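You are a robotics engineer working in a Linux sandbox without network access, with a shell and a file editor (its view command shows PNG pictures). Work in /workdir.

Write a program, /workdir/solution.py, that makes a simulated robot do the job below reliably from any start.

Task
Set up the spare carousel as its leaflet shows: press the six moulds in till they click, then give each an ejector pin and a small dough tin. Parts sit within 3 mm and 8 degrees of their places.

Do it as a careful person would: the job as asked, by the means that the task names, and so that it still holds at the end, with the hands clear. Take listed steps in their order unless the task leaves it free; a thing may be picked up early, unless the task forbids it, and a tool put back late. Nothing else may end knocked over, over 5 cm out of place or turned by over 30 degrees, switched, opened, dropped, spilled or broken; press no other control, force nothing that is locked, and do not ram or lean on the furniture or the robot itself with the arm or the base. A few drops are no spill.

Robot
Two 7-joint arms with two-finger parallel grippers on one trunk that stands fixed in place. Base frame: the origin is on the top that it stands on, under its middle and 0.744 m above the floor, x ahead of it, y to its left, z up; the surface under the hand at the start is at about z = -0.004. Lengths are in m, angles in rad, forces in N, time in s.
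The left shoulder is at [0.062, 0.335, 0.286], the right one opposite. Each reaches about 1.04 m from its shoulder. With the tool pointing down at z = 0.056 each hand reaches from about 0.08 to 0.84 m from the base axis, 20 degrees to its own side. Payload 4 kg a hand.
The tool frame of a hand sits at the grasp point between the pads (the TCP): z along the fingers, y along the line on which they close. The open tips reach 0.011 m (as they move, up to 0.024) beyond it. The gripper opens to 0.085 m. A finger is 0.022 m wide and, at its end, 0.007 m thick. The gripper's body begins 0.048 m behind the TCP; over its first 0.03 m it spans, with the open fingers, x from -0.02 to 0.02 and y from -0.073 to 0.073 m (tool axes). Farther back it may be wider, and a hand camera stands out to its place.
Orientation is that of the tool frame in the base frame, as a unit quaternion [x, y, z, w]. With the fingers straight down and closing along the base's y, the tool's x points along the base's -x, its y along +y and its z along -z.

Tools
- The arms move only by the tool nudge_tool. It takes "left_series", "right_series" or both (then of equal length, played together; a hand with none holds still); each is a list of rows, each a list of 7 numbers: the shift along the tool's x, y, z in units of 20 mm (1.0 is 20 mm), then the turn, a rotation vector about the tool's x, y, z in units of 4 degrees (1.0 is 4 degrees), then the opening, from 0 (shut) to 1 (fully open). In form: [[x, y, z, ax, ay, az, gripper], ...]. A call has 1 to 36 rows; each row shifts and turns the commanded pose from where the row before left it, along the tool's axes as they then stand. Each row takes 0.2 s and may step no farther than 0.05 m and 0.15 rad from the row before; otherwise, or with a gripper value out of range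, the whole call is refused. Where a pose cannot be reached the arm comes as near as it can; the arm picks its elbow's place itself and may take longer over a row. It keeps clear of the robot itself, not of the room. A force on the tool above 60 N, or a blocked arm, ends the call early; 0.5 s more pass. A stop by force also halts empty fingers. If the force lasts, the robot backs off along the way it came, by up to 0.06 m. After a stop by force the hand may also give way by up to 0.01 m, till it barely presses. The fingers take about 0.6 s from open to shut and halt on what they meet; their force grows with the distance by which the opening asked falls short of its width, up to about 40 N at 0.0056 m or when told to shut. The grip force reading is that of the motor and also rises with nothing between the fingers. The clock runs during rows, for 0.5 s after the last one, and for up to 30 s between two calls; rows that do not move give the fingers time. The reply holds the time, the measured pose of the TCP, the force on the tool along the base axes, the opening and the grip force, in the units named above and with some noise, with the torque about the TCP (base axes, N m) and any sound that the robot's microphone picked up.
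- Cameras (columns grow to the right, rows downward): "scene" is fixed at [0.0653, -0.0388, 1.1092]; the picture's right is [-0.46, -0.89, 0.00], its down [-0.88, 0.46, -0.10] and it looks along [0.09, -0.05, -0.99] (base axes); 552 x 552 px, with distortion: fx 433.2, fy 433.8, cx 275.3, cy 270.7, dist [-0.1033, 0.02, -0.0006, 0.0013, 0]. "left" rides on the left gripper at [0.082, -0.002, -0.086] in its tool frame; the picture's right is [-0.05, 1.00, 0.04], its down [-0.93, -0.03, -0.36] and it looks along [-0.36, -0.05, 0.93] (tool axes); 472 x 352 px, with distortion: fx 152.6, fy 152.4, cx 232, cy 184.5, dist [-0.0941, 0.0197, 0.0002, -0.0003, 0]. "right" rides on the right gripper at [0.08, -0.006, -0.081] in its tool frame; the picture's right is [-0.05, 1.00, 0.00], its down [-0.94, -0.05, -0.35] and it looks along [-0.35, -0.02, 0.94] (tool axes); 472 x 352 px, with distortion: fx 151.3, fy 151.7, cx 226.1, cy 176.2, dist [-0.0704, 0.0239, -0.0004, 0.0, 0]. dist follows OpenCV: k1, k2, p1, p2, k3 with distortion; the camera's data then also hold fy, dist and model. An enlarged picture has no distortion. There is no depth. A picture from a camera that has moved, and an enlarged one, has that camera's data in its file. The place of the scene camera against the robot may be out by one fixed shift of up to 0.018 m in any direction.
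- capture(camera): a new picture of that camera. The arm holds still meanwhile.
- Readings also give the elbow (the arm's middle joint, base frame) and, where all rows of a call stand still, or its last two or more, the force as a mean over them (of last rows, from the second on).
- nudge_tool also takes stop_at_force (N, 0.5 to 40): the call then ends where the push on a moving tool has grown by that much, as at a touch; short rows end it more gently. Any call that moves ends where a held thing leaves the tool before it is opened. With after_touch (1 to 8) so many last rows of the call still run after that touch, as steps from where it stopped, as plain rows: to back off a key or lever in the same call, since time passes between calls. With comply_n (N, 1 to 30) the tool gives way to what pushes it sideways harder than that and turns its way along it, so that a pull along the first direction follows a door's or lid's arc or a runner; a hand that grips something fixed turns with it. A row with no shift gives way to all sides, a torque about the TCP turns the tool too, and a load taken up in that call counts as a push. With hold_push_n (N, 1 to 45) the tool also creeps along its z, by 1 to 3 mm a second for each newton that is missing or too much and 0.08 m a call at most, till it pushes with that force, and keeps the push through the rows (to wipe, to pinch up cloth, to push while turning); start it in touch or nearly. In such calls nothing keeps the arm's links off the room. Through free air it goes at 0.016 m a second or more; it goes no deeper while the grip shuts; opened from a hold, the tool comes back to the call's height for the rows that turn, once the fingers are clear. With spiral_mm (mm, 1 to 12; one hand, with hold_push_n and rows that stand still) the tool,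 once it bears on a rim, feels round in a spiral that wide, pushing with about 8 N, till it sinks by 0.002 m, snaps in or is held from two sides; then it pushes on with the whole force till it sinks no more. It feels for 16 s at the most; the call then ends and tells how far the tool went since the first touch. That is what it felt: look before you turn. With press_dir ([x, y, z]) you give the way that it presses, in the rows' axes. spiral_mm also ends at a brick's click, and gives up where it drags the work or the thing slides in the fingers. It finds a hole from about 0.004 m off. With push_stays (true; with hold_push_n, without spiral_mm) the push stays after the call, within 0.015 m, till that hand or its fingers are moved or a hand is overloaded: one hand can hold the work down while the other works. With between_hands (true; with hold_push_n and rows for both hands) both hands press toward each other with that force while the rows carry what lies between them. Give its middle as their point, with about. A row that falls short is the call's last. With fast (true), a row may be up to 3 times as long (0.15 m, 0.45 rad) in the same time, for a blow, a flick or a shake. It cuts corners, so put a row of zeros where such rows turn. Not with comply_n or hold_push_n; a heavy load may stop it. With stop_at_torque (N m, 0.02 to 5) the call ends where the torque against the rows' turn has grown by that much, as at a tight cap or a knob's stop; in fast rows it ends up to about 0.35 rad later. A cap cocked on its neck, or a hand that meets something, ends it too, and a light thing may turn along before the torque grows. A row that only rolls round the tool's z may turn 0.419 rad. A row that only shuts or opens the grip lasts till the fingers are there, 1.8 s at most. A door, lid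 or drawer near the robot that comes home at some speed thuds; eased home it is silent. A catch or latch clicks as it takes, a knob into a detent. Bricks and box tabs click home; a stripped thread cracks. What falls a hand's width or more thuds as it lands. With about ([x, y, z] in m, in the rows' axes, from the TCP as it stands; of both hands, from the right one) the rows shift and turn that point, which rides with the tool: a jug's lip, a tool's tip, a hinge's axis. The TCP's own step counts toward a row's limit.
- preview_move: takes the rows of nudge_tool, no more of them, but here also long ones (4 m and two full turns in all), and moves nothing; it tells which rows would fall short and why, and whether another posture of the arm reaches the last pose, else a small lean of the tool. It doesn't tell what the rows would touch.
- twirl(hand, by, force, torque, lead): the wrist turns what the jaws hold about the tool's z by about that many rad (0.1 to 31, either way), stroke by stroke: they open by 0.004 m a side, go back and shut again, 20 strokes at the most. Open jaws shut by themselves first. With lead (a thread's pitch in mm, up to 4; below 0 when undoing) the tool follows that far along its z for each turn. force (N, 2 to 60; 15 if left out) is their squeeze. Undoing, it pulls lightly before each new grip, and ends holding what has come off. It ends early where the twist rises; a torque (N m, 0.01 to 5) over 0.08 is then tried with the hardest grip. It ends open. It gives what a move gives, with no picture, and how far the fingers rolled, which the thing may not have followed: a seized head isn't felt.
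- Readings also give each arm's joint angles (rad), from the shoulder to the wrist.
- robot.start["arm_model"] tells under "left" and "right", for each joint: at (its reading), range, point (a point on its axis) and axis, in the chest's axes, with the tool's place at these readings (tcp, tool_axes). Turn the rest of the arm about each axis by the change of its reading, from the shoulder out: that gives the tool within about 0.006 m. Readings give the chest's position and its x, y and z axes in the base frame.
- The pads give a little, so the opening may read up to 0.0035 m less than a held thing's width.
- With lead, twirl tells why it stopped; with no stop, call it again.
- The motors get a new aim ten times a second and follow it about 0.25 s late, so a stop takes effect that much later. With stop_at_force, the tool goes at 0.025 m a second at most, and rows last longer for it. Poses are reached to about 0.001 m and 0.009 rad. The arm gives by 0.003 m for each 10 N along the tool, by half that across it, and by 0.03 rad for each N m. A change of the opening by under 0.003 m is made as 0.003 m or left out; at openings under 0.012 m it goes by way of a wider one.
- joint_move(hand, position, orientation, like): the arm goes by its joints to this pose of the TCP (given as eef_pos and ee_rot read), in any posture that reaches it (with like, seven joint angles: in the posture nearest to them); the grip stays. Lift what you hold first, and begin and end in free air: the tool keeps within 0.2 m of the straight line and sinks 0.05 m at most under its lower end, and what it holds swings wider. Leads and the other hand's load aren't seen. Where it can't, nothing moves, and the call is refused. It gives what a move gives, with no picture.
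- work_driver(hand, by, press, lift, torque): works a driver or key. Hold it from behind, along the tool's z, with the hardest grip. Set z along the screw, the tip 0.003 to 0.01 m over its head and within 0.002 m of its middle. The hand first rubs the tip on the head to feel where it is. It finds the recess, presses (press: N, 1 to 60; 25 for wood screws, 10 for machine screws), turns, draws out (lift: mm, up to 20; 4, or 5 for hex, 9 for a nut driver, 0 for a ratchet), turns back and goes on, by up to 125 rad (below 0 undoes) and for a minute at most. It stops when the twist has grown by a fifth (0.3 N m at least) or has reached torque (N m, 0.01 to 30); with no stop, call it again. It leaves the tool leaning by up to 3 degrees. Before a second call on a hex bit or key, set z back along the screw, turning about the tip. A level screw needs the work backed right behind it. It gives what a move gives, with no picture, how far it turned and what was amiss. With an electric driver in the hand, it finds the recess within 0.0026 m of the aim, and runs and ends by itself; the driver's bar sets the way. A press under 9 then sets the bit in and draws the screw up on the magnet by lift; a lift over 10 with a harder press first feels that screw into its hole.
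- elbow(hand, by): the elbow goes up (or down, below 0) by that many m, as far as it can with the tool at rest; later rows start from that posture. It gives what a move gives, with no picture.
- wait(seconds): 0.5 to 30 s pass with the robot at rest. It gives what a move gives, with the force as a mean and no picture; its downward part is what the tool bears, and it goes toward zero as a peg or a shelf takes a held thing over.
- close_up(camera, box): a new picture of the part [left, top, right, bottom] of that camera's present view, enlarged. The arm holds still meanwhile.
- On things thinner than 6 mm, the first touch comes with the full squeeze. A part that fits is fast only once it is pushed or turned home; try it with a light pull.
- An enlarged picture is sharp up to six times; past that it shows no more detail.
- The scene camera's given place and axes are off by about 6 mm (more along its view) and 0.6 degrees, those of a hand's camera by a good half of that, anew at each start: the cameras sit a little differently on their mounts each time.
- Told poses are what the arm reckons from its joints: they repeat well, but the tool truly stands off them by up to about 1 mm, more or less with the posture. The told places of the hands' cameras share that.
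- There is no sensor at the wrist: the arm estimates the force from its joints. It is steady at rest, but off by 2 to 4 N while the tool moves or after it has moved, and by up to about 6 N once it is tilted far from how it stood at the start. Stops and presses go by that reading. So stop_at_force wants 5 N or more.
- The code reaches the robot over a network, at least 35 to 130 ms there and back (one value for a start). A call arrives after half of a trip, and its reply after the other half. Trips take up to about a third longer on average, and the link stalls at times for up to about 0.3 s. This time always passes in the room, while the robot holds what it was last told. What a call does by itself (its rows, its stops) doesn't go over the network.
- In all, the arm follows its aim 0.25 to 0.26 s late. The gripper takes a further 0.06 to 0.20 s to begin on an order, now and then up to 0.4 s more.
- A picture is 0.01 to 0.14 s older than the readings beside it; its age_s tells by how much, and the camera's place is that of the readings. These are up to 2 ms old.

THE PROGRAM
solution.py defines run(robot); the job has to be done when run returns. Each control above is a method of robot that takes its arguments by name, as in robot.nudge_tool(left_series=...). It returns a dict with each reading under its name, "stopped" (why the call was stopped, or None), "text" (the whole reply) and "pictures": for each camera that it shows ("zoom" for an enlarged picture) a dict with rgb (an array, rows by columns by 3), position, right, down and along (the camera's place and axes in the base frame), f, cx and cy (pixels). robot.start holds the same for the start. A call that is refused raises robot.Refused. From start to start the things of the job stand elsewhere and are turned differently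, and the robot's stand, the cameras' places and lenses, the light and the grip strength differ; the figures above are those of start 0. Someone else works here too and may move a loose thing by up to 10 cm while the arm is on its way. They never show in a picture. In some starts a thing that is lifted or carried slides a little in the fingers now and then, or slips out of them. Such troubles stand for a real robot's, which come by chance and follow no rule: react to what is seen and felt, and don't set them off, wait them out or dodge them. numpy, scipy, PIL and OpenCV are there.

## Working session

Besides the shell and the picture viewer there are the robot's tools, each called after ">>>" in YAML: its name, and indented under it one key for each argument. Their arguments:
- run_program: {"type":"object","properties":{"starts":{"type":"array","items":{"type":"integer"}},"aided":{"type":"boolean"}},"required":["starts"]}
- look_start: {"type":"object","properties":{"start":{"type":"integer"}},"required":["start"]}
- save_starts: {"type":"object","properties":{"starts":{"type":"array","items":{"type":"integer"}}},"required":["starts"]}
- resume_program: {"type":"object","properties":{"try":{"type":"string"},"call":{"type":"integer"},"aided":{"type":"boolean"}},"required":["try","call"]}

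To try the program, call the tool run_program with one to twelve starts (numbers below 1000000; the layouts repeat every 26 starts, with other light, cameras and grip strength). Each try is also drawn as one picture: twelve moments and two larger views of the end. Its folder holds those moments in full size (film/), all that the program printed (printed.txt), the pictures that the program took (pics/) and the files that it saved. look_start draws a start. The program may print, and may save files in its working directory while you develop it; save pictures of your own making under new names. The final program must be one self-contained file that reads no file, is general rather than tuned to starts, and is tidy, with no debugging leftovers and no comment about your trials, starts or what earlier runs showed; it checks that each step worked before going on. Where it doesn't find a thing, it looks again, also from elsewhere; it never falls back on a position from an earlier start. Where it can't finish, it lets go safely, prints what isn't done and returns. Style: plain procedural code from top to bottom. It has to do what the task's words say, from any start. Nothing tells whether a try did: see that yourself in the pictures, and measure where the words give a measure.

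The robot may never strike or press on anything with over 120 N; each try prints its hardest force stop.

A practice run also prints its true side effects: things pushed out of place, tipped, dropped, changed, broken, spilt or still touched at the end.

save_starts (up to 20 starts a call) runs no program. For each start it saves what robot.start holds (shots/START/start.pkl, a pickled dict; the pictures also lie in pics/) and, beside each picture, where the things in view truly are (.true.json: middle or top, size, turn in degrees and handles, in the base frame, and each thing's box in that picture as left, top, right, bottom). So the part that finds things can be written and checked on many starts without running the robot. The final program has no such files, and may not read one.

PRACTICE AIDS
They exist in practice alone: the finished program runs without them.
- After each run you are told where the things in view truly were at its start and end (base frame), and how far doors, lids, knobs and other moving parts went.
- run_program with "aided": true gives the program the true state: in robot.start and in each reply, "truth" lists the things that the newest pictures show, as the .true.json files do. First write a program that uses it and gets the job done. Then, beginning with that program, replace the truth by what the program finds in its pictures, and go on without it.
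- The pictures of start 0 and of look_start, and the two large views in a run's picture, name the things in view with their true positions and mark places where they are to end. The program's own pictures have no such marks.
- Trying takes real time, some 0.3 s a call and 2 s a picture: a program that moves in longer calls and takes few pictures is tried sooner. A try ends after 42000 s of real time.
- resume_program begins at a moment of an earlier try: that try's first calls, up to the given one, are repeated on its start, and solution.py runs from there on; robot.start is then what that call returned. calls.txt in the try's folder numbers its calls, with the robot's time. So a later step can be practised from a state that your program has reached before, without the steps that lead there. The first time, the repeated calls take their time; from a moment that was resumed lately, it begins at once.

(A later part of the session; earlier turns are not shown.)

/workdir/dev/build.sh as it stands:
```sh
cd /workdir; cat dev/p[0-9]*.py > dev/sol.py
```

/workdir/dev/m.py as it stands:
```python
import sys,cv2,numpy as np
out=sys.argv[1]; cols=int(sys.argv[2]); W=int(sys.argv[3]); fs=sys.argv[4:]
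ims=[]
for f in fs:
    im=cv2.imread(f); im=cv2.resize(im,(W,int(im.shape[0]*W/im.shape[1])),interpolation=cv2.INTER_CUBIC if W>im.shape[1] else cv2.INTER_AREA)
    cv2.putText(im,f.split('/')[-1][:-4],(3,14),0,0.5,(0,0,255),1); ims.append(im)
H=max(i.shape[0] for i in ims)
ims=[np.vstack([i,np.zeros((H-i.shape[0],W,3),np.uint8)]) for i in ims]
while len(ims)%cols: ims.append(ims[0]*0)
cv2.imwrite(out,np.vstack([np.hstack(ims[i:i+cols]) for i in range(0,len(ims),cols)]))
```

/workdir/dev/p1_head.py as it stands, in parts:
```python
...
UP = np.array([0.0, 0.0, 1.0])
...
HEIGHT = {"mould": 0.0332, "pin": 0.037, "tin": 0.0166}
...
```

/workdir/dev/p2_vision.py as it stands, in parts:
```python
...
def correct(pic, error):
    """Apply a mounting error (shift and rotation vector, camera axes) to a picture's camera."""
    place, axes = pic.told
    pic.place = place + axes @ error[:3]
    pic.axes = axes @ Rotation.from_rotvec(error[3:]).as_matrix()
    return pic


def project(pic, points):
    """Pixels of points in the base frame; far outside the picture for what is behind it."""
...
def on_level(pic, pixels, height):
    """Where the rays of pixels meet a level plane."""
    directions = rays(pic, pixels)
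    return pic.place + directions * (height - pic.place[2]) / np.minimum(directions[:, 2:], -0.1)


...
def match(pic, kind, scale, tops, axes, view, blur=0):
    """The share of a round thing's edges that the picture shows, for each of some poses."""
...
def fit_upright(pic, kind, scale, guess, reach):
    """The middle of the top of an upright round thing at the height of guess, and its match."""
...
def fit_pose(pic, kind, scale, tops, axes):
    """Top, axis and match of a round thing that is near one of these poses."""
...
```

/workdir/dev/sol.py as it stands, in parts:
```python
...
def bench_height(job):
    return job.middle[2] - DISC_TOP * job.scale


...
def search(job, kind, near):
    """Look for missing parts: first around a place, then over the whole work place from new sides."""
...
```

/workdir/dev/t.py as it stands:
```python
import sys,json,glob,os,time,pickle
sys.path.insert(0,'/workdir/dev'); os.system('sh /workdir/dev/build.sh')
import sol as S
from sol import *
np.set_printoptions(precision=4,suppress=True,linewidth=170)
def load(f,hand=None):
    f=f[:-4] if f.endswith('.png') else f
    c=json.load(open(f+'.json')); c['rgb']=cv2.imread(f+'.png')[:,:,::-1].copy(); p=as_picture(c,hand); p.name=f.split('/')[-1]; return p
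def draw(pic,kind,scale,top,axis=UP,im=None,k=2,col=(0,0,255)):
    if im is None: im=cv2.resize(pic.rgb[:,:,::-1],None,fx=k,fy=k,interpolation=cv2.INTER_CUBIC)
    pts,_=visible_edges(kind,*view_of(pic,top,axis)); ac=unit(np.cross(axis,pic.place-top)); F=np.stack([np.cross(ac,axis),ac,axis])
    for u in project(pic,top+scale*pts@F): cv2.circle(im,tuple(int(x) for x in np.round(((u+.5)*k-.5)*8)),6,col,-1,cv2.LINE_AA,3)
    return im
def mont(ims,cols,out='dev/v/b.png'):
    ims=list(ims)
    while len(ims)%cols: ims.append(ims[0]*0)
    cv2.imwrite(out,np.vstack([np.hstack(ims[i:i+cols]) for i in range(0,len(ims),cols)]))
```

```bash
cd /workdir; grep -v '^   #' runs/009_start0/printed.txt | cut -c1-230 | head -50; grep -n -A32 '^PLAN' runs/009_start0/printed.txt | sed -n 1,60p | cut -c1-170
```

```text
EXPLORED True [ 0.3133 -0.2412  0.0404] scale 1.0052 {'right': array([ 0.0035,  0.0002,  0.0036, -0.0029, -0.0012,  0.0001]), 'left': array([-0.0012,  0.002 , -0.0067,  0.0073,  0.0026, -0.0002])} 
LOOSE mould 452,100(0.56) 191,44(0.57) 472,-18(0.57) 365,-11(0.58) 594,41(0.62) 164,-223(0.49) | pin 71,90(0.62) 466,314(0.40) 47,-108(0.67) 508,150(0.56) 253,-11(0.74) 147,-94(0.61) 472,-160(0.69) | tin 369,-503(0.65) 231,-594(0.
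PLAN #124 mould [0, 0, 0, 0, 0, 0] left [0.4527 0.1006 0.0288] seat 2 lean 0 cost 0.00
  AGAIN d [-2.8007 -0.4618 -0.0047] 0.63
  AGAIN d [-0.4407  0.0967 -0.0001] 0.41
AIM held exp [0.5178 0.     7.1603] got [1.1838 0.4396 5.2681] axis [ 0.0023 -0.0068 -1.    ] [-0.0027 -0.0067 -1.    ] share 0.64 target [-0.5413 -0.3581  0.0012] 0.70
SEATED mould [-0.5  1.4  0. ] 0.48 [-0.2293  0.8889  2.0713] [0.0046 0.0019 1.    ] 0.67
PLAN #150 mould [0, 0, 1, 0, 0, 0] left [0.1914 0.045  0.0288] seat 0 lean 0 cost 0.00
  AGAIN d [-0.8956  0.2861  0.0012] 0.61
  AGAIN d [-0.5271  0.1365 -0.0017] 0.40
AIM held exp [-0.3016  0.      6.9601] got [0.4656 0.6104 5.1764] axis [-0.0016  0.0012 -1.    ] [-0.0067 -0.0011 -1.    ] share 0.63 target [-1.2372 -0.6329 -0.0015] 0.71
SEATED mould [-0.75  1.8   0.  ] 0.53 [-0.4846  1.3875  1.855 ] [-0.0027  0.0042  1.    ] 0.69
PLAN #175 mould [1, 0, 1, 0, 0, 0] left [ 0.4721 -0.0183  0.0288] seat 4 lean 0 cost 0.00
  AGAIN d [-2.1796  0.3984 -0.0015] 0.62
  AGAIN d [-0.4292  0.093   0.0008] 0.39
AIM held exp [ 0.2943 -0.      6.859 ] got [1.6223 0.4348 4.6784] axis [ 0.001   0.0017 -1.    ] [-0.004   0.0019 -1.    ] share 0.60 target [-0.8853 -1.011  -0.0056] 0.73
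SEATED mould [0.2  1.65 0.  ] 0.53 [0.3753 1.2073 1.8178] [0. 0. 1.] 0.71
PLAN #199 mould [1, 0, 1, 0, 1, 0] left [ 0.3653 -0.012   0.0288] seat 1 lean 0 cost 0.00
  AGAIN d [-1.7106  0.1571 -0.0032] 0.63
  AGAIN d [-0.3552  0.1631 -0.0008] 0.39
AIM held exp [-0.1726  0.      6.8587] got [0.7194 0.5942 4.786 ] axis [ 0.0036 -0.0017 -1.    ] [ 0.0036 -0.0017 -1.    ] share 0.61 target [-1.1237 -0.4559  0.0016] 0.69
SEATED mould [-1.   1.1  0. ] 0.55 [-0.6215  0.7995  1.8543] [0. 0. 1.] 0.72
PLAN #224 mould [1, 1, 1, 0, 1, 0] left [0.594  0.041  0.0288] seat 3 lean 0 cost 0.05
  AGAIN d [ 0.0584 -1.8027  0.0049] 0.68
  AGAIN d [-0.2519 -0.0279 -0.0007] 0.42
AIM held exp [ 0.0781 -0.      6.7586] got [1.1716 0.4951 4.7849] axis [ 0.0007  0.0027 -1.    ] [-0.0043  0.0029 -1.    ] share 0.62 target [-0.4452 -0.6951  0.0001] 0.71
SEATED mould [0.05 1.25 0.  ] 0.55 [0.2544 0.9027 1.6208] [0.0028 0.0065 1.    ] 0.69
PLAN #248 mould [1, 1, 1, 1, 1, 0] left [ 0.1648 -0.2237  0.0288] seat 5 lean 0 cost 0.25
  AGAIN d [0.8438 0.0233 0.0004] 0.55
  AGAIN GONE
TAKE FAILED #255 mould  | pin 71,90(0.62) 466,314(0.40) 47,-108(0.67) 253,-11(0.74) 147,-94(0.61) 472,-160(0.69) 506,152(0.60) | tin 369,-503(0.65) 231,-594(0.63) 304,-591(0.68) 259,-472(0.69) 190,-541(0.66) 175,-482(0.41)
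SEARCH #255 mould [ 0.1657 -0.2236 -0.0045]
PLAN #258 mould [1, 1, 1, 1, 1, 0] left [ 0.1663 -0.2238  0.0288] seat 5 lean 0 cost 0.21
  AGAIN d [-0.5316  0.2714  0.    ] 0.54
  AGAIN GONE
TAKE FAILED #266 mould  | pin 71,90(0.62) 466,314(0.40) 47,-108(0.67) 253,-11(0.74) 147,-94(0.61) 472,-160(0.69) 506,152(0.60) | tin 369,-503(0.65) 231,-594(0.63) 304,-591(0.68) 259,-472(0.69) 190,-541(0.66) 175,-482(0.41)
SEARCH #266 mould [ 0.1663 -0.2242 -0.0045]
PLAN #269 mould [1, 1, 1, 1, 1, 0] left [ 0.1661 -0.2237  0.0288] seat 5 lean 0 cost 0.21
  AGAIN d [-0.5237  0.1193 -0.0001] 0.53
  AGAIN GONE
TAKE FAILED #277 mould  | pin 71,90(0.62) 466,314(0.40) 47,-108(0.67) 253,-11(0.74) 147,-94(0.61) 472,-160(0.69) 506,152(0.60) | tin 369,-503(0.65) 231,-594(0.63) 304,-591(0.68) 259,-472(0.69) 190,-541(0.66) 175,-482(0.41)
SEARCH #277 mould [ 0.1657 -0.2232 -0.0045]
PLAN #280 mould [1, 1, 1, 1, 1, 0] left [ 0.166  -0.2237  0.0288] seat 5 lean 0 cost 0.21
  AGAIN d [-0.5861  0.0518 -0.0012] 0.53
  AGAIN GONE
TAKE FAILED #288 mould  | pin 71,90(0.62) 466,314(0.40) 47,-108(0.67) 253,-11(0.74) 147,-94(0.61) 472,-160(0.69) 506,152(0.60) | tin 369,-503(0.65) 231,-594(0.63) 304,-591(0.68) 259,-472(0.69) 190,-541(0.66) 175,-482(0.41)
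SEARCH #288 mould [ 0.165  -0.2236 -0.0045]
PLAN #291 mould [1, 1, 1, 1, 1, 0] left [ 0.1662 -0.224   0.0288] seat 5 lean 0 cost 0.22
  AGAIN d [-0.3826 -0.0501  0.    ] 0.53
  AGAIN GONE
97:PLAN #124 mould [0, 0, 0, 0, 0, 0] left [0.4527 0.1006 0.0288] seat 2 lean 0 cost 0.00
98-   #125 185 l nudge n2 d[0. 0. 0.] g70.5  -> [ 0.3162 -0.1907  0.2204] F[-1.7, 0.0, -0.2] op 70.3/0 q3 -0.04 
99-   #126 190 l jm [0.4423 0.1066 0.1357] q [ 0.53  0.51  0.    1.78  0.    0.85 -0.01] -> [0.4426 0.1071 0.1357] F[-0.9, -0.9, -0.5] op 70.3/0 q3 -0.00 
100-   #127 look
101-  AGAIN d [-2.8007 -0.4618 -0.0047] 0.63
102-   #128 192 l nudge n5 d[ 9.1 -0.  47. ] g70.5  -> [0.4499 0.1022 0.0885] F[-0.6, 0.3, -0.6] op 70.3/0 q3 0.00 
103-   #129 194 l nudge n5 d[ 0.4 -0.4 17.8] g70.5 {'stop_at_force': 6} -> [0.4506 0.1024 0.0707] F[0.0, -0.2, 0.2] op 70.3/0 q3 -0.01 
104-   #130 look
105-  AGAIN d [-0.4407  0.0967 -0.0001] 0.41
106-   #131 195 l nudge n2 d[-0.6  0.1 17. ] g70.5  -> [0.4507 0.1028 0.0538] F[0.0, -0.8, 0.0] op 70.3/0 q3 -0.01 
107-   #132 197 l nudge n5 d[-0.5  0.5 18.1] g70.5 {'stop_at_force': 6} -> [0.4494 0.1029 0.0357] F[-0.3, -0.4, 0.4] op 70.3/0 q3 0.00 
108-   #133 198 l nudge n2 d[0. 0. 0.] g43.5  -> [0.4496 0.1029 0.036 ] F[-0.1, 0.1, 1.3] op 56.4/40 q3 0.01 
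109-   #134 201 l nudge n10 d[  0.7  -0.3 -99.7] g43.5  -> [0.4508 0.1015 0.1359] F[-0.4, 0.2, -1.4] op 56.4/40 q3 -0.01 
110-   #135 203 l jm [ 0.2456 -0.176   0.173 ] q [ 1.22  0.65  0.    1.37 -0.    1.12  0.  ] -> [ 0.2451 -0.1766  0.1724] F[-0.3, 0.0, -0.1] op 56.4/40 q3 -0.02 
111-   #136 look
112-AIM held exp [0.5178 0.     7.1603] got [1.1838 0.4396 5.2681] axis [ 0.0023 -0.0068 -1.    ] [-0.0027 -0.0067 -1.    ] share 0.64 target [-0.5413 -0.3581  0.0012] 0.
113-   #137 206 l nudge n8 d[10.5 -1.4 77.3] g43.5  -> [ 0.2503 -0.1847  0.0947] F[-0.2, -0.7, -0.5] op 56.4/40 q3 -0.03 
114-   #138 208 l nudge n2 d[1.  0.6 9.6] g43.5  -> [ 0.2499 -0.1865  0.0855] F[-0.5, -0.2, -0.5] op 56.4/40 q3 -0.03 
115-   #139 210 l nudge n8 d[-0.5 -0.4 14.4] g43.5 {'stop_at_force': 10} -> [ 0.2499 -0.1861  0.0744] F[-1.4, 1.2, 3.9] op 56.4/40 q3 -0.02 
116-   #140 210 l nudge n1 d[0. 0. 3.] g43.5  -> [ 0.2498 -0.1861  0.0743] F[-2.4, 1.9, 8.7] op 56.4/40 q3 -0.02 
117-   #141 211 l nudge n1 d[0. 0. 3.] g43.5  -> [ 0.2498 -0.1862  0.0743] F[-3.0, 3.8, 14.1] op 56.4/40 q3 -0.02 
118-   #142 212 l nudge n1 d[0. 0. 3.] g43.5  -> [ 0.2498 -0.1863  0.0742] F[-3.6, 5.6, 19.0] op 56.4/40 q3 -0.02 
119-   #143 213 l nudge n1 d[0. 0. 3.] g43.5  -> [ 0.2499 -0.1865  0.0739] F[-4.1, 7.4, 23.9] op 56.4/40 q3 -0.03 
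120-   #144 214 l nudge n1 d[0. 0. 3.] g43.5  -> [ 0.2502 -0.1872  0.0722] F[-4.4, 7.5, 27.0] op 56.4/40 q3 -0.03 
121-   #145 214 l nudge n1 d[0. 0. 3.] g43.5  -> [ 0.2501 -0.1868  0.0696] F[-4.4, 9.0, 26.9] op 56.4/40 q3 -0.03 ['heard: snap']
122-   #146 216 l nudge n6 d[ -0.1  -0.1 -18. ] g43.5  -> [ 0.2502 -0.1869  0.0694] F[-1.2, -3.4, -3.1] op 56.4/40 q3 -0.03 
123-   #147 218 l nudge n2 d[0. 0. 0.] g63.5  -> [ 0.2502 -0.1868  0.0693] F[-0.4, 0.1, 0.2] op 63.6/0 q3 -0.03 
124-   #148 219 l nudge n3 d[ -0.   -0.1 -40. ] g63.5  -> [ 0.2497 -0.1855  0.1115] F[-0.9, 0.2, -0.6] op 63.6/0 q3 -0.03 
125-   #149 221 l nudge n4 d[-10.2   0.6 -61.5] g63.5  -> [ 0.2462 -0.1769  0.1735] F[-0.1, -0.1, -0.9] op 63.6/0 q3 -0.04 
126-   #150 look
127-SEATED mould [-0.5  1.4  0. ] 0.48 [-0.2293  0.8889  2.0713] [0.0046 0.0019 1.    ] 0.67
128:PLAN #150 mould [0, 0, 1, 0, 0, 0] left [0.1914 0.045  0.0288] seat 0 lean 0 cost 0.00
129-   #151 223 l nudge n2 d[0. 0. 0.] g70.5  -> [ 0.2462 -0.177   0.1732] F[-0.1, 0.0, -0.8] op 70.3/0 q3 -0.04 
130-   #152 225 l jm [ 0.2202 -0.0147  0.1957] q [ 1.14  0.3   0.    1.89 -0.    0.95  0.09] -> [ 0.2202 -0.0148  0.1956] F[-0.5, -1.0, -0.9] op 70.3/0 q3 -0.03 
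131-   #153 227 l jm [0.1873 0.0563 0.1357] q [1.14 0.26 0.   2.22 0.   0.66 0.09] -> [0.1868 0.057  0.1353] F[0.0, -1.0, 0.0] op 70.3/0 q3 -0.04 
132-   #154 look
133-  AGAIN d [-0.8956  0.2861  0.0012] 0.61
134-   #155 229 l nudge n5 d[12.   0.  46.6] g70.5  -> [0.1914 0.0454 0.0891] F[-0.9, 0.2, 1.0] op 70.3/0 q3 -0.04 
135-   #156 230 l nudge n5 d[-0.5  0.5 18.4] g70.5 {'stop_at_force': 6} -> [0.1912 0.0454 0.0702] F[-1.4, -0.7, -0.8] op 70.3/0 q3 -0.03 
136-   #157 look
137-  AGAIN d [-0.5271  0.1365 -0.0017] 0.40
138-   #158 232 l nudge n2 d[-1.   0.5 16.5] g70.5  -> [0.1897 0.0463 0.0539] F[-1.7, -0.8, 0.2] op 70.3/0 q3 -0.02 
139-   #159 233 l nudge n5 d[ 0.3 -0.6 18.2] g70.5 {'stop_at_force': 6} -> [0.1907 0.046  0.0359] F[-0.3, -0.8, -0.1] op 70.3/0 q3 -0.03 
140-   #160 235 l nudge n2 d[0. 0. 0.] g43.5  -> [0.1906 0.0459 0.0358] F[-0.6, -0.3, -0.5] op 55.9/40 q3 -0.03 
141-   #161 237 l nudge n10 d[ -0.4   0.1 -99.9] g43.5  -> [0.1912 0.0459 0.1368] F[-1.3, -1.0, -1.6] op 55.9/40 q3 -0.07 
142-   #162 241 l jm [ 0.3854 -0.2029  0.1728] q [1.02 0.86 0.   0.96 0.   1.32 0.02] -> [ 0.3854 -0.2027  0.1726] F[-1.5, 0.7, -1.1] op 55.9/40 q3 -0.01 
143-   #163 look
144-AIM held exp [-0.3016  0.      6.9601] got [0.4656 0.6104 5.1764] axis [-0.0016  0.0012 -1.    ] [-0.0067 -0.0011 -1.    ] share 0.63 target [-1.2372 -0.6329 -0.0015]
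145-   #164 244 l nudge n8 d[10.1 -1.2 77.6] g43.5  -> [ 0.3917 -0.2112  0.0948] F[-1.3, -0.2, -0.7] op 55.9/40 q3 -0.01 
146-   #165 245 l nudge n2 d[-0.4  0.   9.8] g43.5  -> [ 0.391  -0.2109  0.0849] F[-0.3, 0.4, -0.3] op 55.9/40 q3 -0.01 
147-   #166 247 l nudge n7 d[ 0.2 -0.4 13.9] g43.5 {'stop_at_force': 10} -> [ 0.3916 -0.2112  0.0739] F[-1.0, 1.3, 3.2] op 55.9/40 q3 -0.01 
148-   #167 248 l nudge n1 d[0. 0. 3.] g43.5  -> [ 0.3916 -0.2112  0.0738] F[-1.9, 1.4, 6.1] op 55.9/40 q3 -0.01 
149-   #168 249 l nudge n1 d[0. 0. 3.] g43.5  -> [ 0.3916 -0.2113  0.0738] F[-3.1, 3.1, 10.7] op 55.9/40 q3 -0.01 
150-   #169 250 l nudge n1 d[0. 0. 3.] g43.5  -> [ 0.3916 -0.2113  0.0737] F[-4.2, 4.9, 14.9] op 55.9/40 q3 -0.01 
151-   #170 250 l nudge n1 d[0. 0. 3.] g43.5  -> [ 0.3909 -0.2112  0.0728] F[-5.5, 6.9, 19.2] op 55.9/40 q3 -0.01 ['heard: snap']
152-   #171 252 l nudge n4 d[  0.   0. -12.] g43.5  -> [ 0.3909 -0.2112  0.0728] F[-0.9, -1.6, 1.7] op 55.9/40 q3 -0.01 
153-   #172 253 l nudge n2 d[0. 0. 0.] g63.5  -> [ 0.3913 -0.2108  0.0713] F[-0.4, 1.2, -0.6] op 63.1/0 q3 -0.01 
154-   #173 254 l nudge n3 d[ -0.    0.1 -40. ] g63.5  -> [ 0.3911 -0.2109  0.1113] F[-0.4, -0.6, -1.7] op 63.1/0 q3 -0.02 
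155-   #174 256 l nudge n4 d[ -9.8   1.  -61.5] g63.5  -> [ 0.3861 -0.2025  0.1727] F[-0.1, 0.5, -0.7] op 63.1/0 q3 -0.02 
156-   #175 look
```

```bash
cd /workdir; ls runs/009_start3/pics | tail -4;  python3 dev/m.py dev/v/a.png 3 472 runs/009_start3/pics/270_zoom.png runs/009_start0/pics/408_zoom.png runs/009_start20/pics/382_zoom.png
```

```text
303_zoom.json
303_zoom.png
306_zoom.json
306_zoom.png[ WARN:0@0.041] global loadsave.cpp:275 findDecoder imread_('runs/009_start20/pics/382_zoom.png'): can't open/read file: check file path/integrity
Traceback (most recent call last):
  File "/workdir/dev/m.py", line 5, in <module>
    im=cv2.imread(f); im=cv2.resize(im,(W,int(im.shape[0]*W/im.shape[1])),interpolation=cv2.INTER_CUBIC if W>im.shape[1] else cv2.INTER_AREA)
                                              ^^^^^^^^
AttributeError: 'NoneType' object has no attribute 'shape'
```

View /workdir/dev/v/a.png

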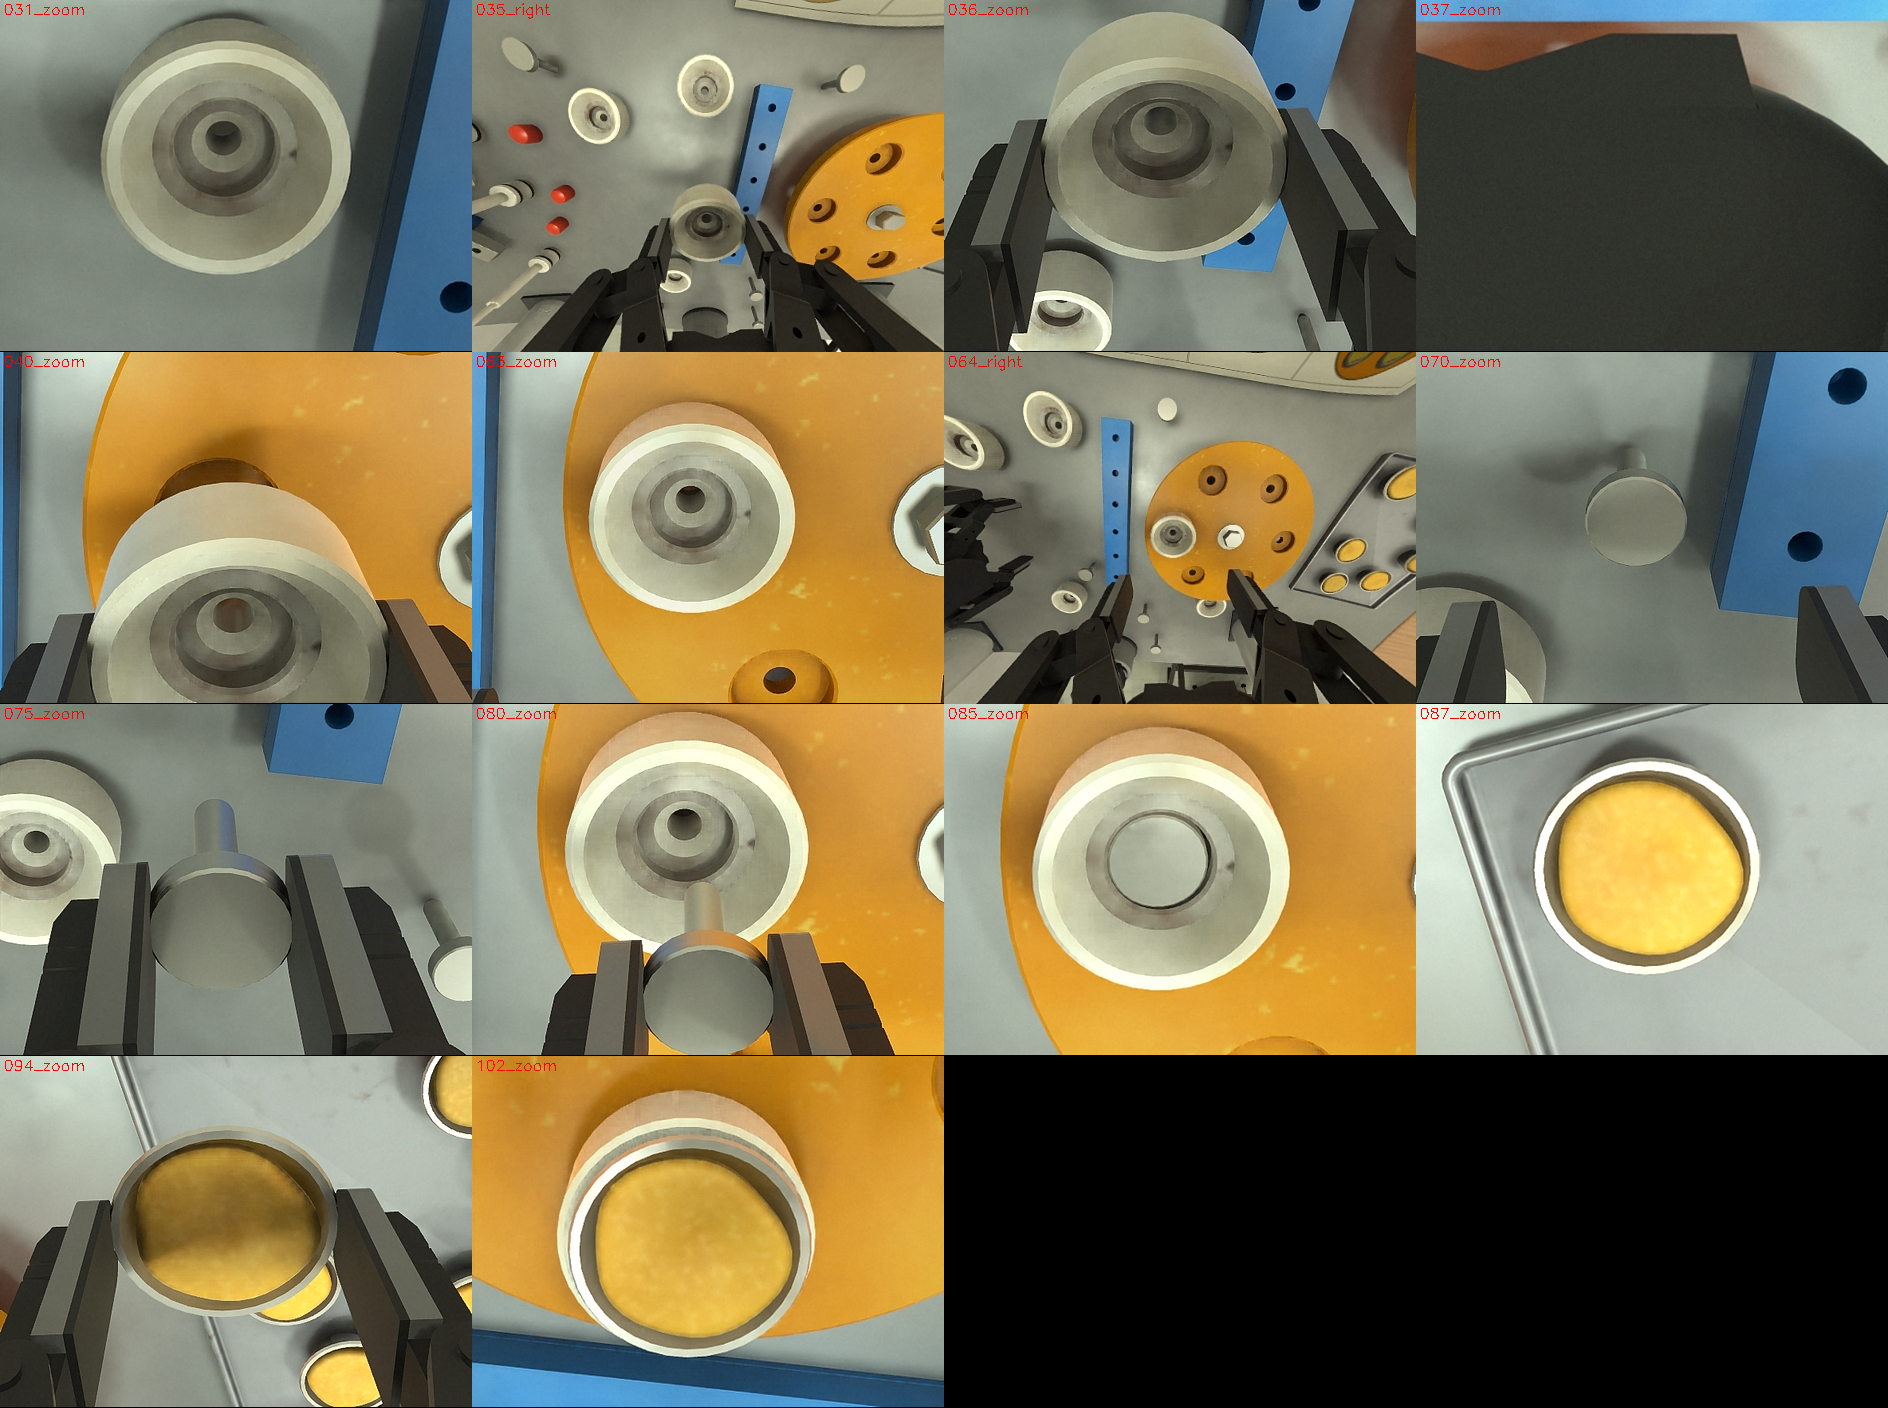

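```bash
cd /workdir; sed -n '1,3p;125,131p' runs/009_start0/calls.txt | cut -c1-150; tail -2 runs/009_start0/calls.txt | cut -c1-100; ls runs/009_start0/pics | grep png | sed -n '45,62p' | tr '\n' ' '; ls runs/009_start0; grep -c look runs/009_start0/printed.txt;  ls runs/009_start0/pics/*zoom.png | wc -l
```

```text
1 1.5 s nudge_tool
2 2.3 s nudge_tool
3 3.1 s nudge_tool
125 184.6 s nudge_tool
126 190.4 s joint_move
127 190.4 s close_up
128 192.4 s nudge_tool
129 194.0 s nudge_tool
130 194.1 s close_up
131 195.2 s nudge_tool
411 657.4 s joint_move
412 660.3 s joint_move
089_zoom.png 090_right.png 092_right.png 094_right.png 096_zoom.png 097_zoom.png 099_right.png 101_right.png 103_right.png 110_zoom.png 113_zoom.png 115_zoom.png 118_zoom.png 120_zoom.png 136_zoom.png 138_zoom.png 141_zoom.png 143_zoom.png calls.txt
film
film.png
pics
printed.txt
solution.py
states.pkl
94
94
```

```bash
cd /workdir; cat >> dev/t.py <<'E'
import re
class Run:
    """pictures and job states of a logged run, by call number"""
    def __init__(s,name):
        s.dir=d='/workdir/runs/'+name; s.name=name
        s.states=pickle.load(open(d+'/states.pkl','rb')); s.log=open(d+'/printed.txt').read().split('\n')
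        files=sorted(glob.glob(d+'/pics/*_zoom.png'),key=lambda f:int(f.split('/')[-1].split('_')[0]))
        s.looks={}; hand=None; kind=None; k=0
        for i,l in enumerate(s.log):
            m=re.match(r'   #\d+ \d+ ([lr]) ',l)
            if m: hand={'l':'left','r':'right'}[m[1]]
            if l.startswith('PLAN'): kind=l.split()[2]; m=re.search(r'seat (\d)',l); seat=int(m[1]) if m else None
            m=re.match(r'   #(\d+) look',l)
            if m:
                what=s.log[i+1].split()[0] if not s.log[i+1].startswith('   #') else ''
                s.looks[int(m[1])]=SimpleNamespace(n=int(m[1]),file=files[k] if k<len(files) else None,hand=hand,kind=kind,what=what,seat=seat if kind else None,line=s.log[i+1]); k+=1
    def job(s,n): return SimpleNamespace(**s.states[n])
    def pic(s,n):
        L=s.looks[n]; return correct(load(L.file,L.hand),s.states[n]['camera_error'].get(L.hand,np.zeros(6)))
E
cat > dev/show.py <<'E'
from t import *
ims=[]
for a in sys.argv[2:]:
    if 'start' in a: R=Run(a); continue
    im=cv2.imread(R.looks[int(a)].file); cv2.putText(im,R.name+' #'+a,(3,14),0,0.5,(0,0,255),1); ims.append(cv2.resize(im,(472,352)))
mont(ims,int(sys.argv[1]),'/workdir/dev/v/b.png')
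E
cat > dev/pf0.py <<'E'
from t import *
ims=[]
for name in ['009_start0','009_start3','009_start20']:
    R=Run(name); c=0
    for n,L in R.looks.items():
        if L.what!='AGAIN': continue
        job=R.job(n); p=R.pic(n); h=bench_height(job)+HEIGHT['mould']*job.scale
        g=on_level(p,np.array(p.rgb.shape[1::-1])/2,h)[0]
        top,sh=fit_upright(p,'mould',job.scale,g,0.015); t2,a2,s2=fit_pose(p,'mould',job.scale,top,UP)
        print(name,n,L.hand,'d %.3f'%np.linalg.norm(top-p.place),'%.2f %.2f'%(sh,s2),(t2-top)*1000,a2,job.scale)
        if c==1: ims.append(draw(p,'mould',job.scale,t2,a2)[:, 120:820])
        c+=1
        if c>5: break
mont(ims,3,'/workdir/dev/v/b.png')
E
cd dev; python3 pf0.py
```

```text
009_start0 127 left d 0.213 0.63 0.68 [ 0.4587 -0.2361  1.6954] [-0.0009  0.0005  1.    ] 1.005202591363522
009_start0 130 left d 0.158 0.41 0.66 [ 0.6838 -0.3029  1.8089] [0. 0. 1.] 1.005202591363522
009_start0 154 left d 0.212 0.61 0.67 [ 0.3269 -0.537   2.0512] [0.0041 0.0032 1.    ] 1.005202591363522
009_start0 157 left d 0.158 0.40 0.67 [ 0.3132 -0.7874  1.946 ] [0. 0. 1.] 1.005202591363522
009_start0 178 left d 0.213 0.62 0.66 [ 0.2732 -0.4209  1.6867] [0. 0. 1.] 1.005202591363522
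009_start0 181 left d 0.158 0.39 0.64 [ 0.5409 -0.6827  1.9859] [0. 0. 1.] 1.005202591363522
009_start3 75 right d 0.194 0.60 0.69 [0.4769 0.0829 2.072 ] [-0.  0.  1.] 1.0942021360290652
009_start3 78 right d 0.140 0.32 0.64 [0.8544 0.4289 2.2909] [-0.0041 -0.0057  1.    ] 1.0942021360290652
009_start3 85 right d 0.193 0.55 0.66 [ 0.4907 -0.0082  2.1375] [-0. -0.  1.] 1.0942021360290652
009_start3 88 right d 0.139 0.29 0.63 [0.9127 0.1274 2.3205] [0. 0. 1.] 1.0942021360290652
009_start3 95 right d 0.193 0.58 0.69 [0.4922 0.0842 2.0735] [-0.0008  0.0049  1.    ] 1.0942021360290652
009_start3 98 right d 0.140 0.34 0.64 [0.7839 0.4267 2.1229] [-0.0049 -0.0009  1.    ] 1.0942021360290652
009_start20 118 left d 0.207 0.65 0.67 [0.3418 0.0072 1.2998] [0. 0. 1.] 1.1017053733319975
009_start20 121 left d 0.153 0.43 0.63 [ 0.5899 -0.1547  1.3558] [-0.005 -0.     1.   ] 1.1017053733319975
009_start20 144 left d 0.206 0.60 0.63 [ 0.3315 -0.0504  1.281 ] [0. 0. 1.] 1.1017053733319975
009_start20 147 left d 0.152 0.40 0.62 [ 0.536  -0.1459  1.5888] [-0.0049  0.0009  1.    ] 1.1017053733319975
009_start20 166 left d 0.206 0.63 0.67 [ 0.2991 -0.1682  1.2939] [0.0025 0.0044 1.    ] 1.1017053733319975
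009_start20 169 left d 0.152 0.40 0.61 [ 0.4048 -0.2943  1.403 ] [-0.0043  0.0025  1.    ] 1.1017053733319975
```

View /workdir/dev/v/b.png

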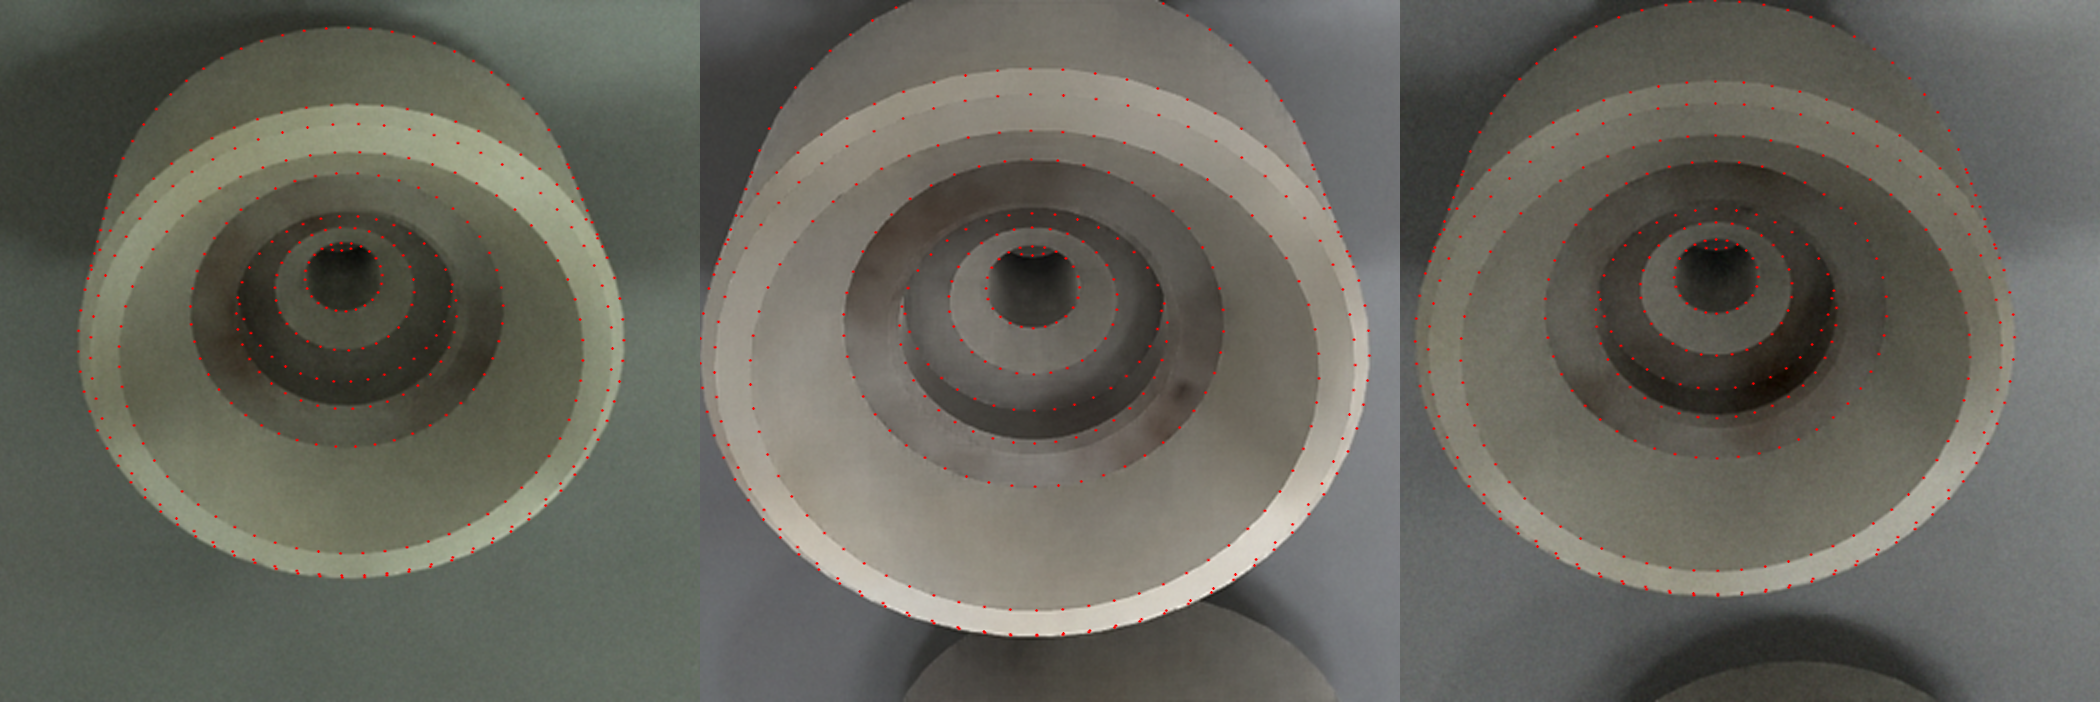

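```bash
cd /workdir; cat dev/prof3.py | head -50; cat > dev/pf1.py <<'E'
from t import *
ims=[];im2=[]
for name in ['009_start0','009_start20']:
    R=Run(name); c=0
    for n,L in R.looks.items():
        if L.what!='AIM': continue
        job=R.job(n); p=R.pic(n)
        top,sh=fit_upright(p,'seat',job.scale,job.seats[L.seat],0.004); t2,a2,s2=fit_pose(p,'seat',job.scale,top,UP)
        print(name,n,L.hand,'d %.3f'%np.linalg.norm(top-p.place),'%.2f %.2f'%(sh,s2),(t2-top)*1000,a2,job.scale)
        if c<2:
            u=project(p,top); k=6; sl=np.s_[max(0,int(u[1]*k)-240):max(0,int(u[1]*k)-240)+480,int(u[0]*k)-240:int(u[0]*k)+240]
            ims.append(draw(p,'seat',job.scale,top,UP,k=k)[sl]); im2.append(cv2.resize(p.rgb[:,:,::-1],None,fx=k,fy=k,interpolation=cv2.INTER_CUBIC)[sl])
        c+=1
mont(ims+im2,4,'/workdir/dev/v/b.png')
E
cd dev; python3 pf1.py
```

```text
from t import *
cal=pickle.load(open('dev/cal.pkl','rb'))
R6='runs/006_start0/pics/';R3='runs/003_start0/pics/'
E0=cal[0]['right'][0]
sets={'mould':[(R6+'031_zoom',[.364,-.012,.0291]),(R6+'063_zoom',[.327,-.159,.0659]),(R6+'036_zoom',[.364,-.012,.1121]),(R6+'080_zoom',[.327,-.159,.0659])],
'pin':[(R6+'070_zoom',[.253,-.011,.033]),(R6+'075_zoom',[.253,-.011,.1337]),(R6+'080_zoom',[.3253,-.162,.1135]),(R6+'080_zoom',[.3253,-.162,.1135])],
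'tin':[(R6+'087_zoom',[.37,-.502,.016]),(R6+'094_zoom',[.37,-.502,.113]),(R3+'012_zoom',[.26,-.472,.016]),(R6+'102_zoom',[.327,-.159,.0727])]}
sets={k:[(correct(load(f),E0),np.array(g),1) for f,g in L] for k,L in sets.items()}
sets['seat']=[]
for s in cal:
    fs=sorted(glob.glob(f'runs/008_start{s}/pics/*.png'))[-5*len(cal[s]):]
    e,m,t,sc,_=cal[s]['right']
    for k in (0,4): sets['seat'].append((correct(load(fs[k]),e),seat_places(m,t,sc)[(s+k)%6],sc))
shape={'mould':(lambda v:[(v[0],0),(v[1],0),(v[10],v[1]-v[10]),(v[10],v[2]),(17.6,v[2]),(17.6,-33),(v[3],-33),(v[3],v[4]),(v[5],v[6]),(v[7],v[6]),(v[7],v[8]),(v[9],v[8])],np.array([23.2,26.15,-24.5,4.3,-18,7.6,-15.1,11.8,-10.2,16.7,27.6])),
'pin':(lambda v:[(0,0),(v[0],0),(v[4],v[0]-v[4]),(v[4],v[1]),(v[2],v[1]),(v[2],v[3]),(v[5],-37),(0,-37)],[10.8,-4.9,3.8,-35,11.3,2]),
'tin':(lambda v:[(0,-3),(v[0],0),(v[1],0),(0,-16.5)],[23.3,25.5]),
'seat':(lambda v:[(v[4],0),(100,0),(100,v[3]),(v[0],v[3]),(v[0],v[1]),(v[2],v[1]),(v[2],v[2]-v[4])],[5.7,-8.5,18.05,-16,19.5])}
ims=[]
def crop(p,kind,t,sc):
    im=draw(p,kind,sc,t,k=3); u=project(p,t-[0,0,.012*(kind=='pin')])*3; w=int(3*p.focal[0]*{'mould':.075,'pin':.05,'tin':.065,'seat':.055}[kind]/((t-p.place)@p.axes[:,2]))
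    return cv2.resize(cv2.getRectSubPix(im,(w,w),tuple(u)),(360,360),interpolation=cv2.INTER_AREA)
for kind,L in sets.items():
    fn,v=shape[kind]; v=np.array(v); S.PROFILES[kind]=fn(v); visible_edges.cache_clear()
    tops=[fit_upright(p,kind,sc,g,0.006)[0] for p,g,sc in L]
    def tot(v):
        S.PROFILES[kind]=fn(v); visible_edges.cache_clear()
        return sum(match(p,kind,sc,t,UP,view_of(p,t,UP))[0] for (p,_,sc),t in zip(L,tops))
    for it,st in enumerate((.2,.2,.1,.05)):
        for i in range(len(v)):
            c=[v+np.eye(len(v))[i]*d*st for d in range(-4,5)]; v=c[int(np.argmax([tot(x) for x in c]))]
        tot(v)
        res=[climb(lambda r:match(p,kind,sc,r,UP,view_of(p,t,UP)),t,[.0003,.0003,0],4) for (p,_,sc),t in zip(L,tops)]
        tops=[r[0] for r in res]
    print(kind,np.round(S.PROFILES[kind],2).tolist()); print(res[:4])
    ims+=[crop(p,kind,t,sc) for (p,_,sc),t in list(zip(L,tops))[:4]]
mont(ims,4)
009_start0 136 left d 0.235 0.70 0.73 [-0.3066  0.7988 -2.6833] [0.0262 0.0096 0.9996] 1.005202591363522
009_start0 163 left d 0.236 0.71 0.75 [-0.4413  0.7269 -2.6341] [0.03   0.0194 0.9994] 1.005202591363522
009_start0 187 left d 0.236 0.73 0.76 [-0.0677  0.5067 -2.103 ] [0.0255 0.0021 0.9997] 1.005202591363522
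009_start0 211 left d 0.236 0.69 0.74 [-1.1546  0.8998 -5.4429] [ 0.0375 -0.0085  0.9993] 1.005202591363522
009_start0 236 left d 0.236 0.71 0.74 [-0.0969  0.6391 -2.0654] [0.0352 0.0045 0.9994] 1.005202591363522
009_start20 127 left d 0.233 0.69 0.75 [-0.6585  0.9616 -4.3111] [0.0376 0.0011 0.9993] 1.1017053733319975
009_start20 153 left d 0.234 0.66 0.73 [-1.1707  1.3059 -6.6368] [ 0.0325 -0.0135  0.9994] 1.1017053733319975
009_start20 175 left d 0.232 0.68 0.74 [-0.6982  0.9842 -4.8988] [0.0579 0.002  0.9983] 1.1017053733319975
009_start20 200 left d 0.233 0.66 0.73 [-0.9577  1.0386 -5.5163] [ 0.0479 -0.0094  0.9988] 1.1017053733319975
009_start20 224 left d 0.233 0.65 0.69 [-0.4786  1.1242 -4.9117] [ 0.037  -0.0163  0.9992] 1.1017053733319975
```

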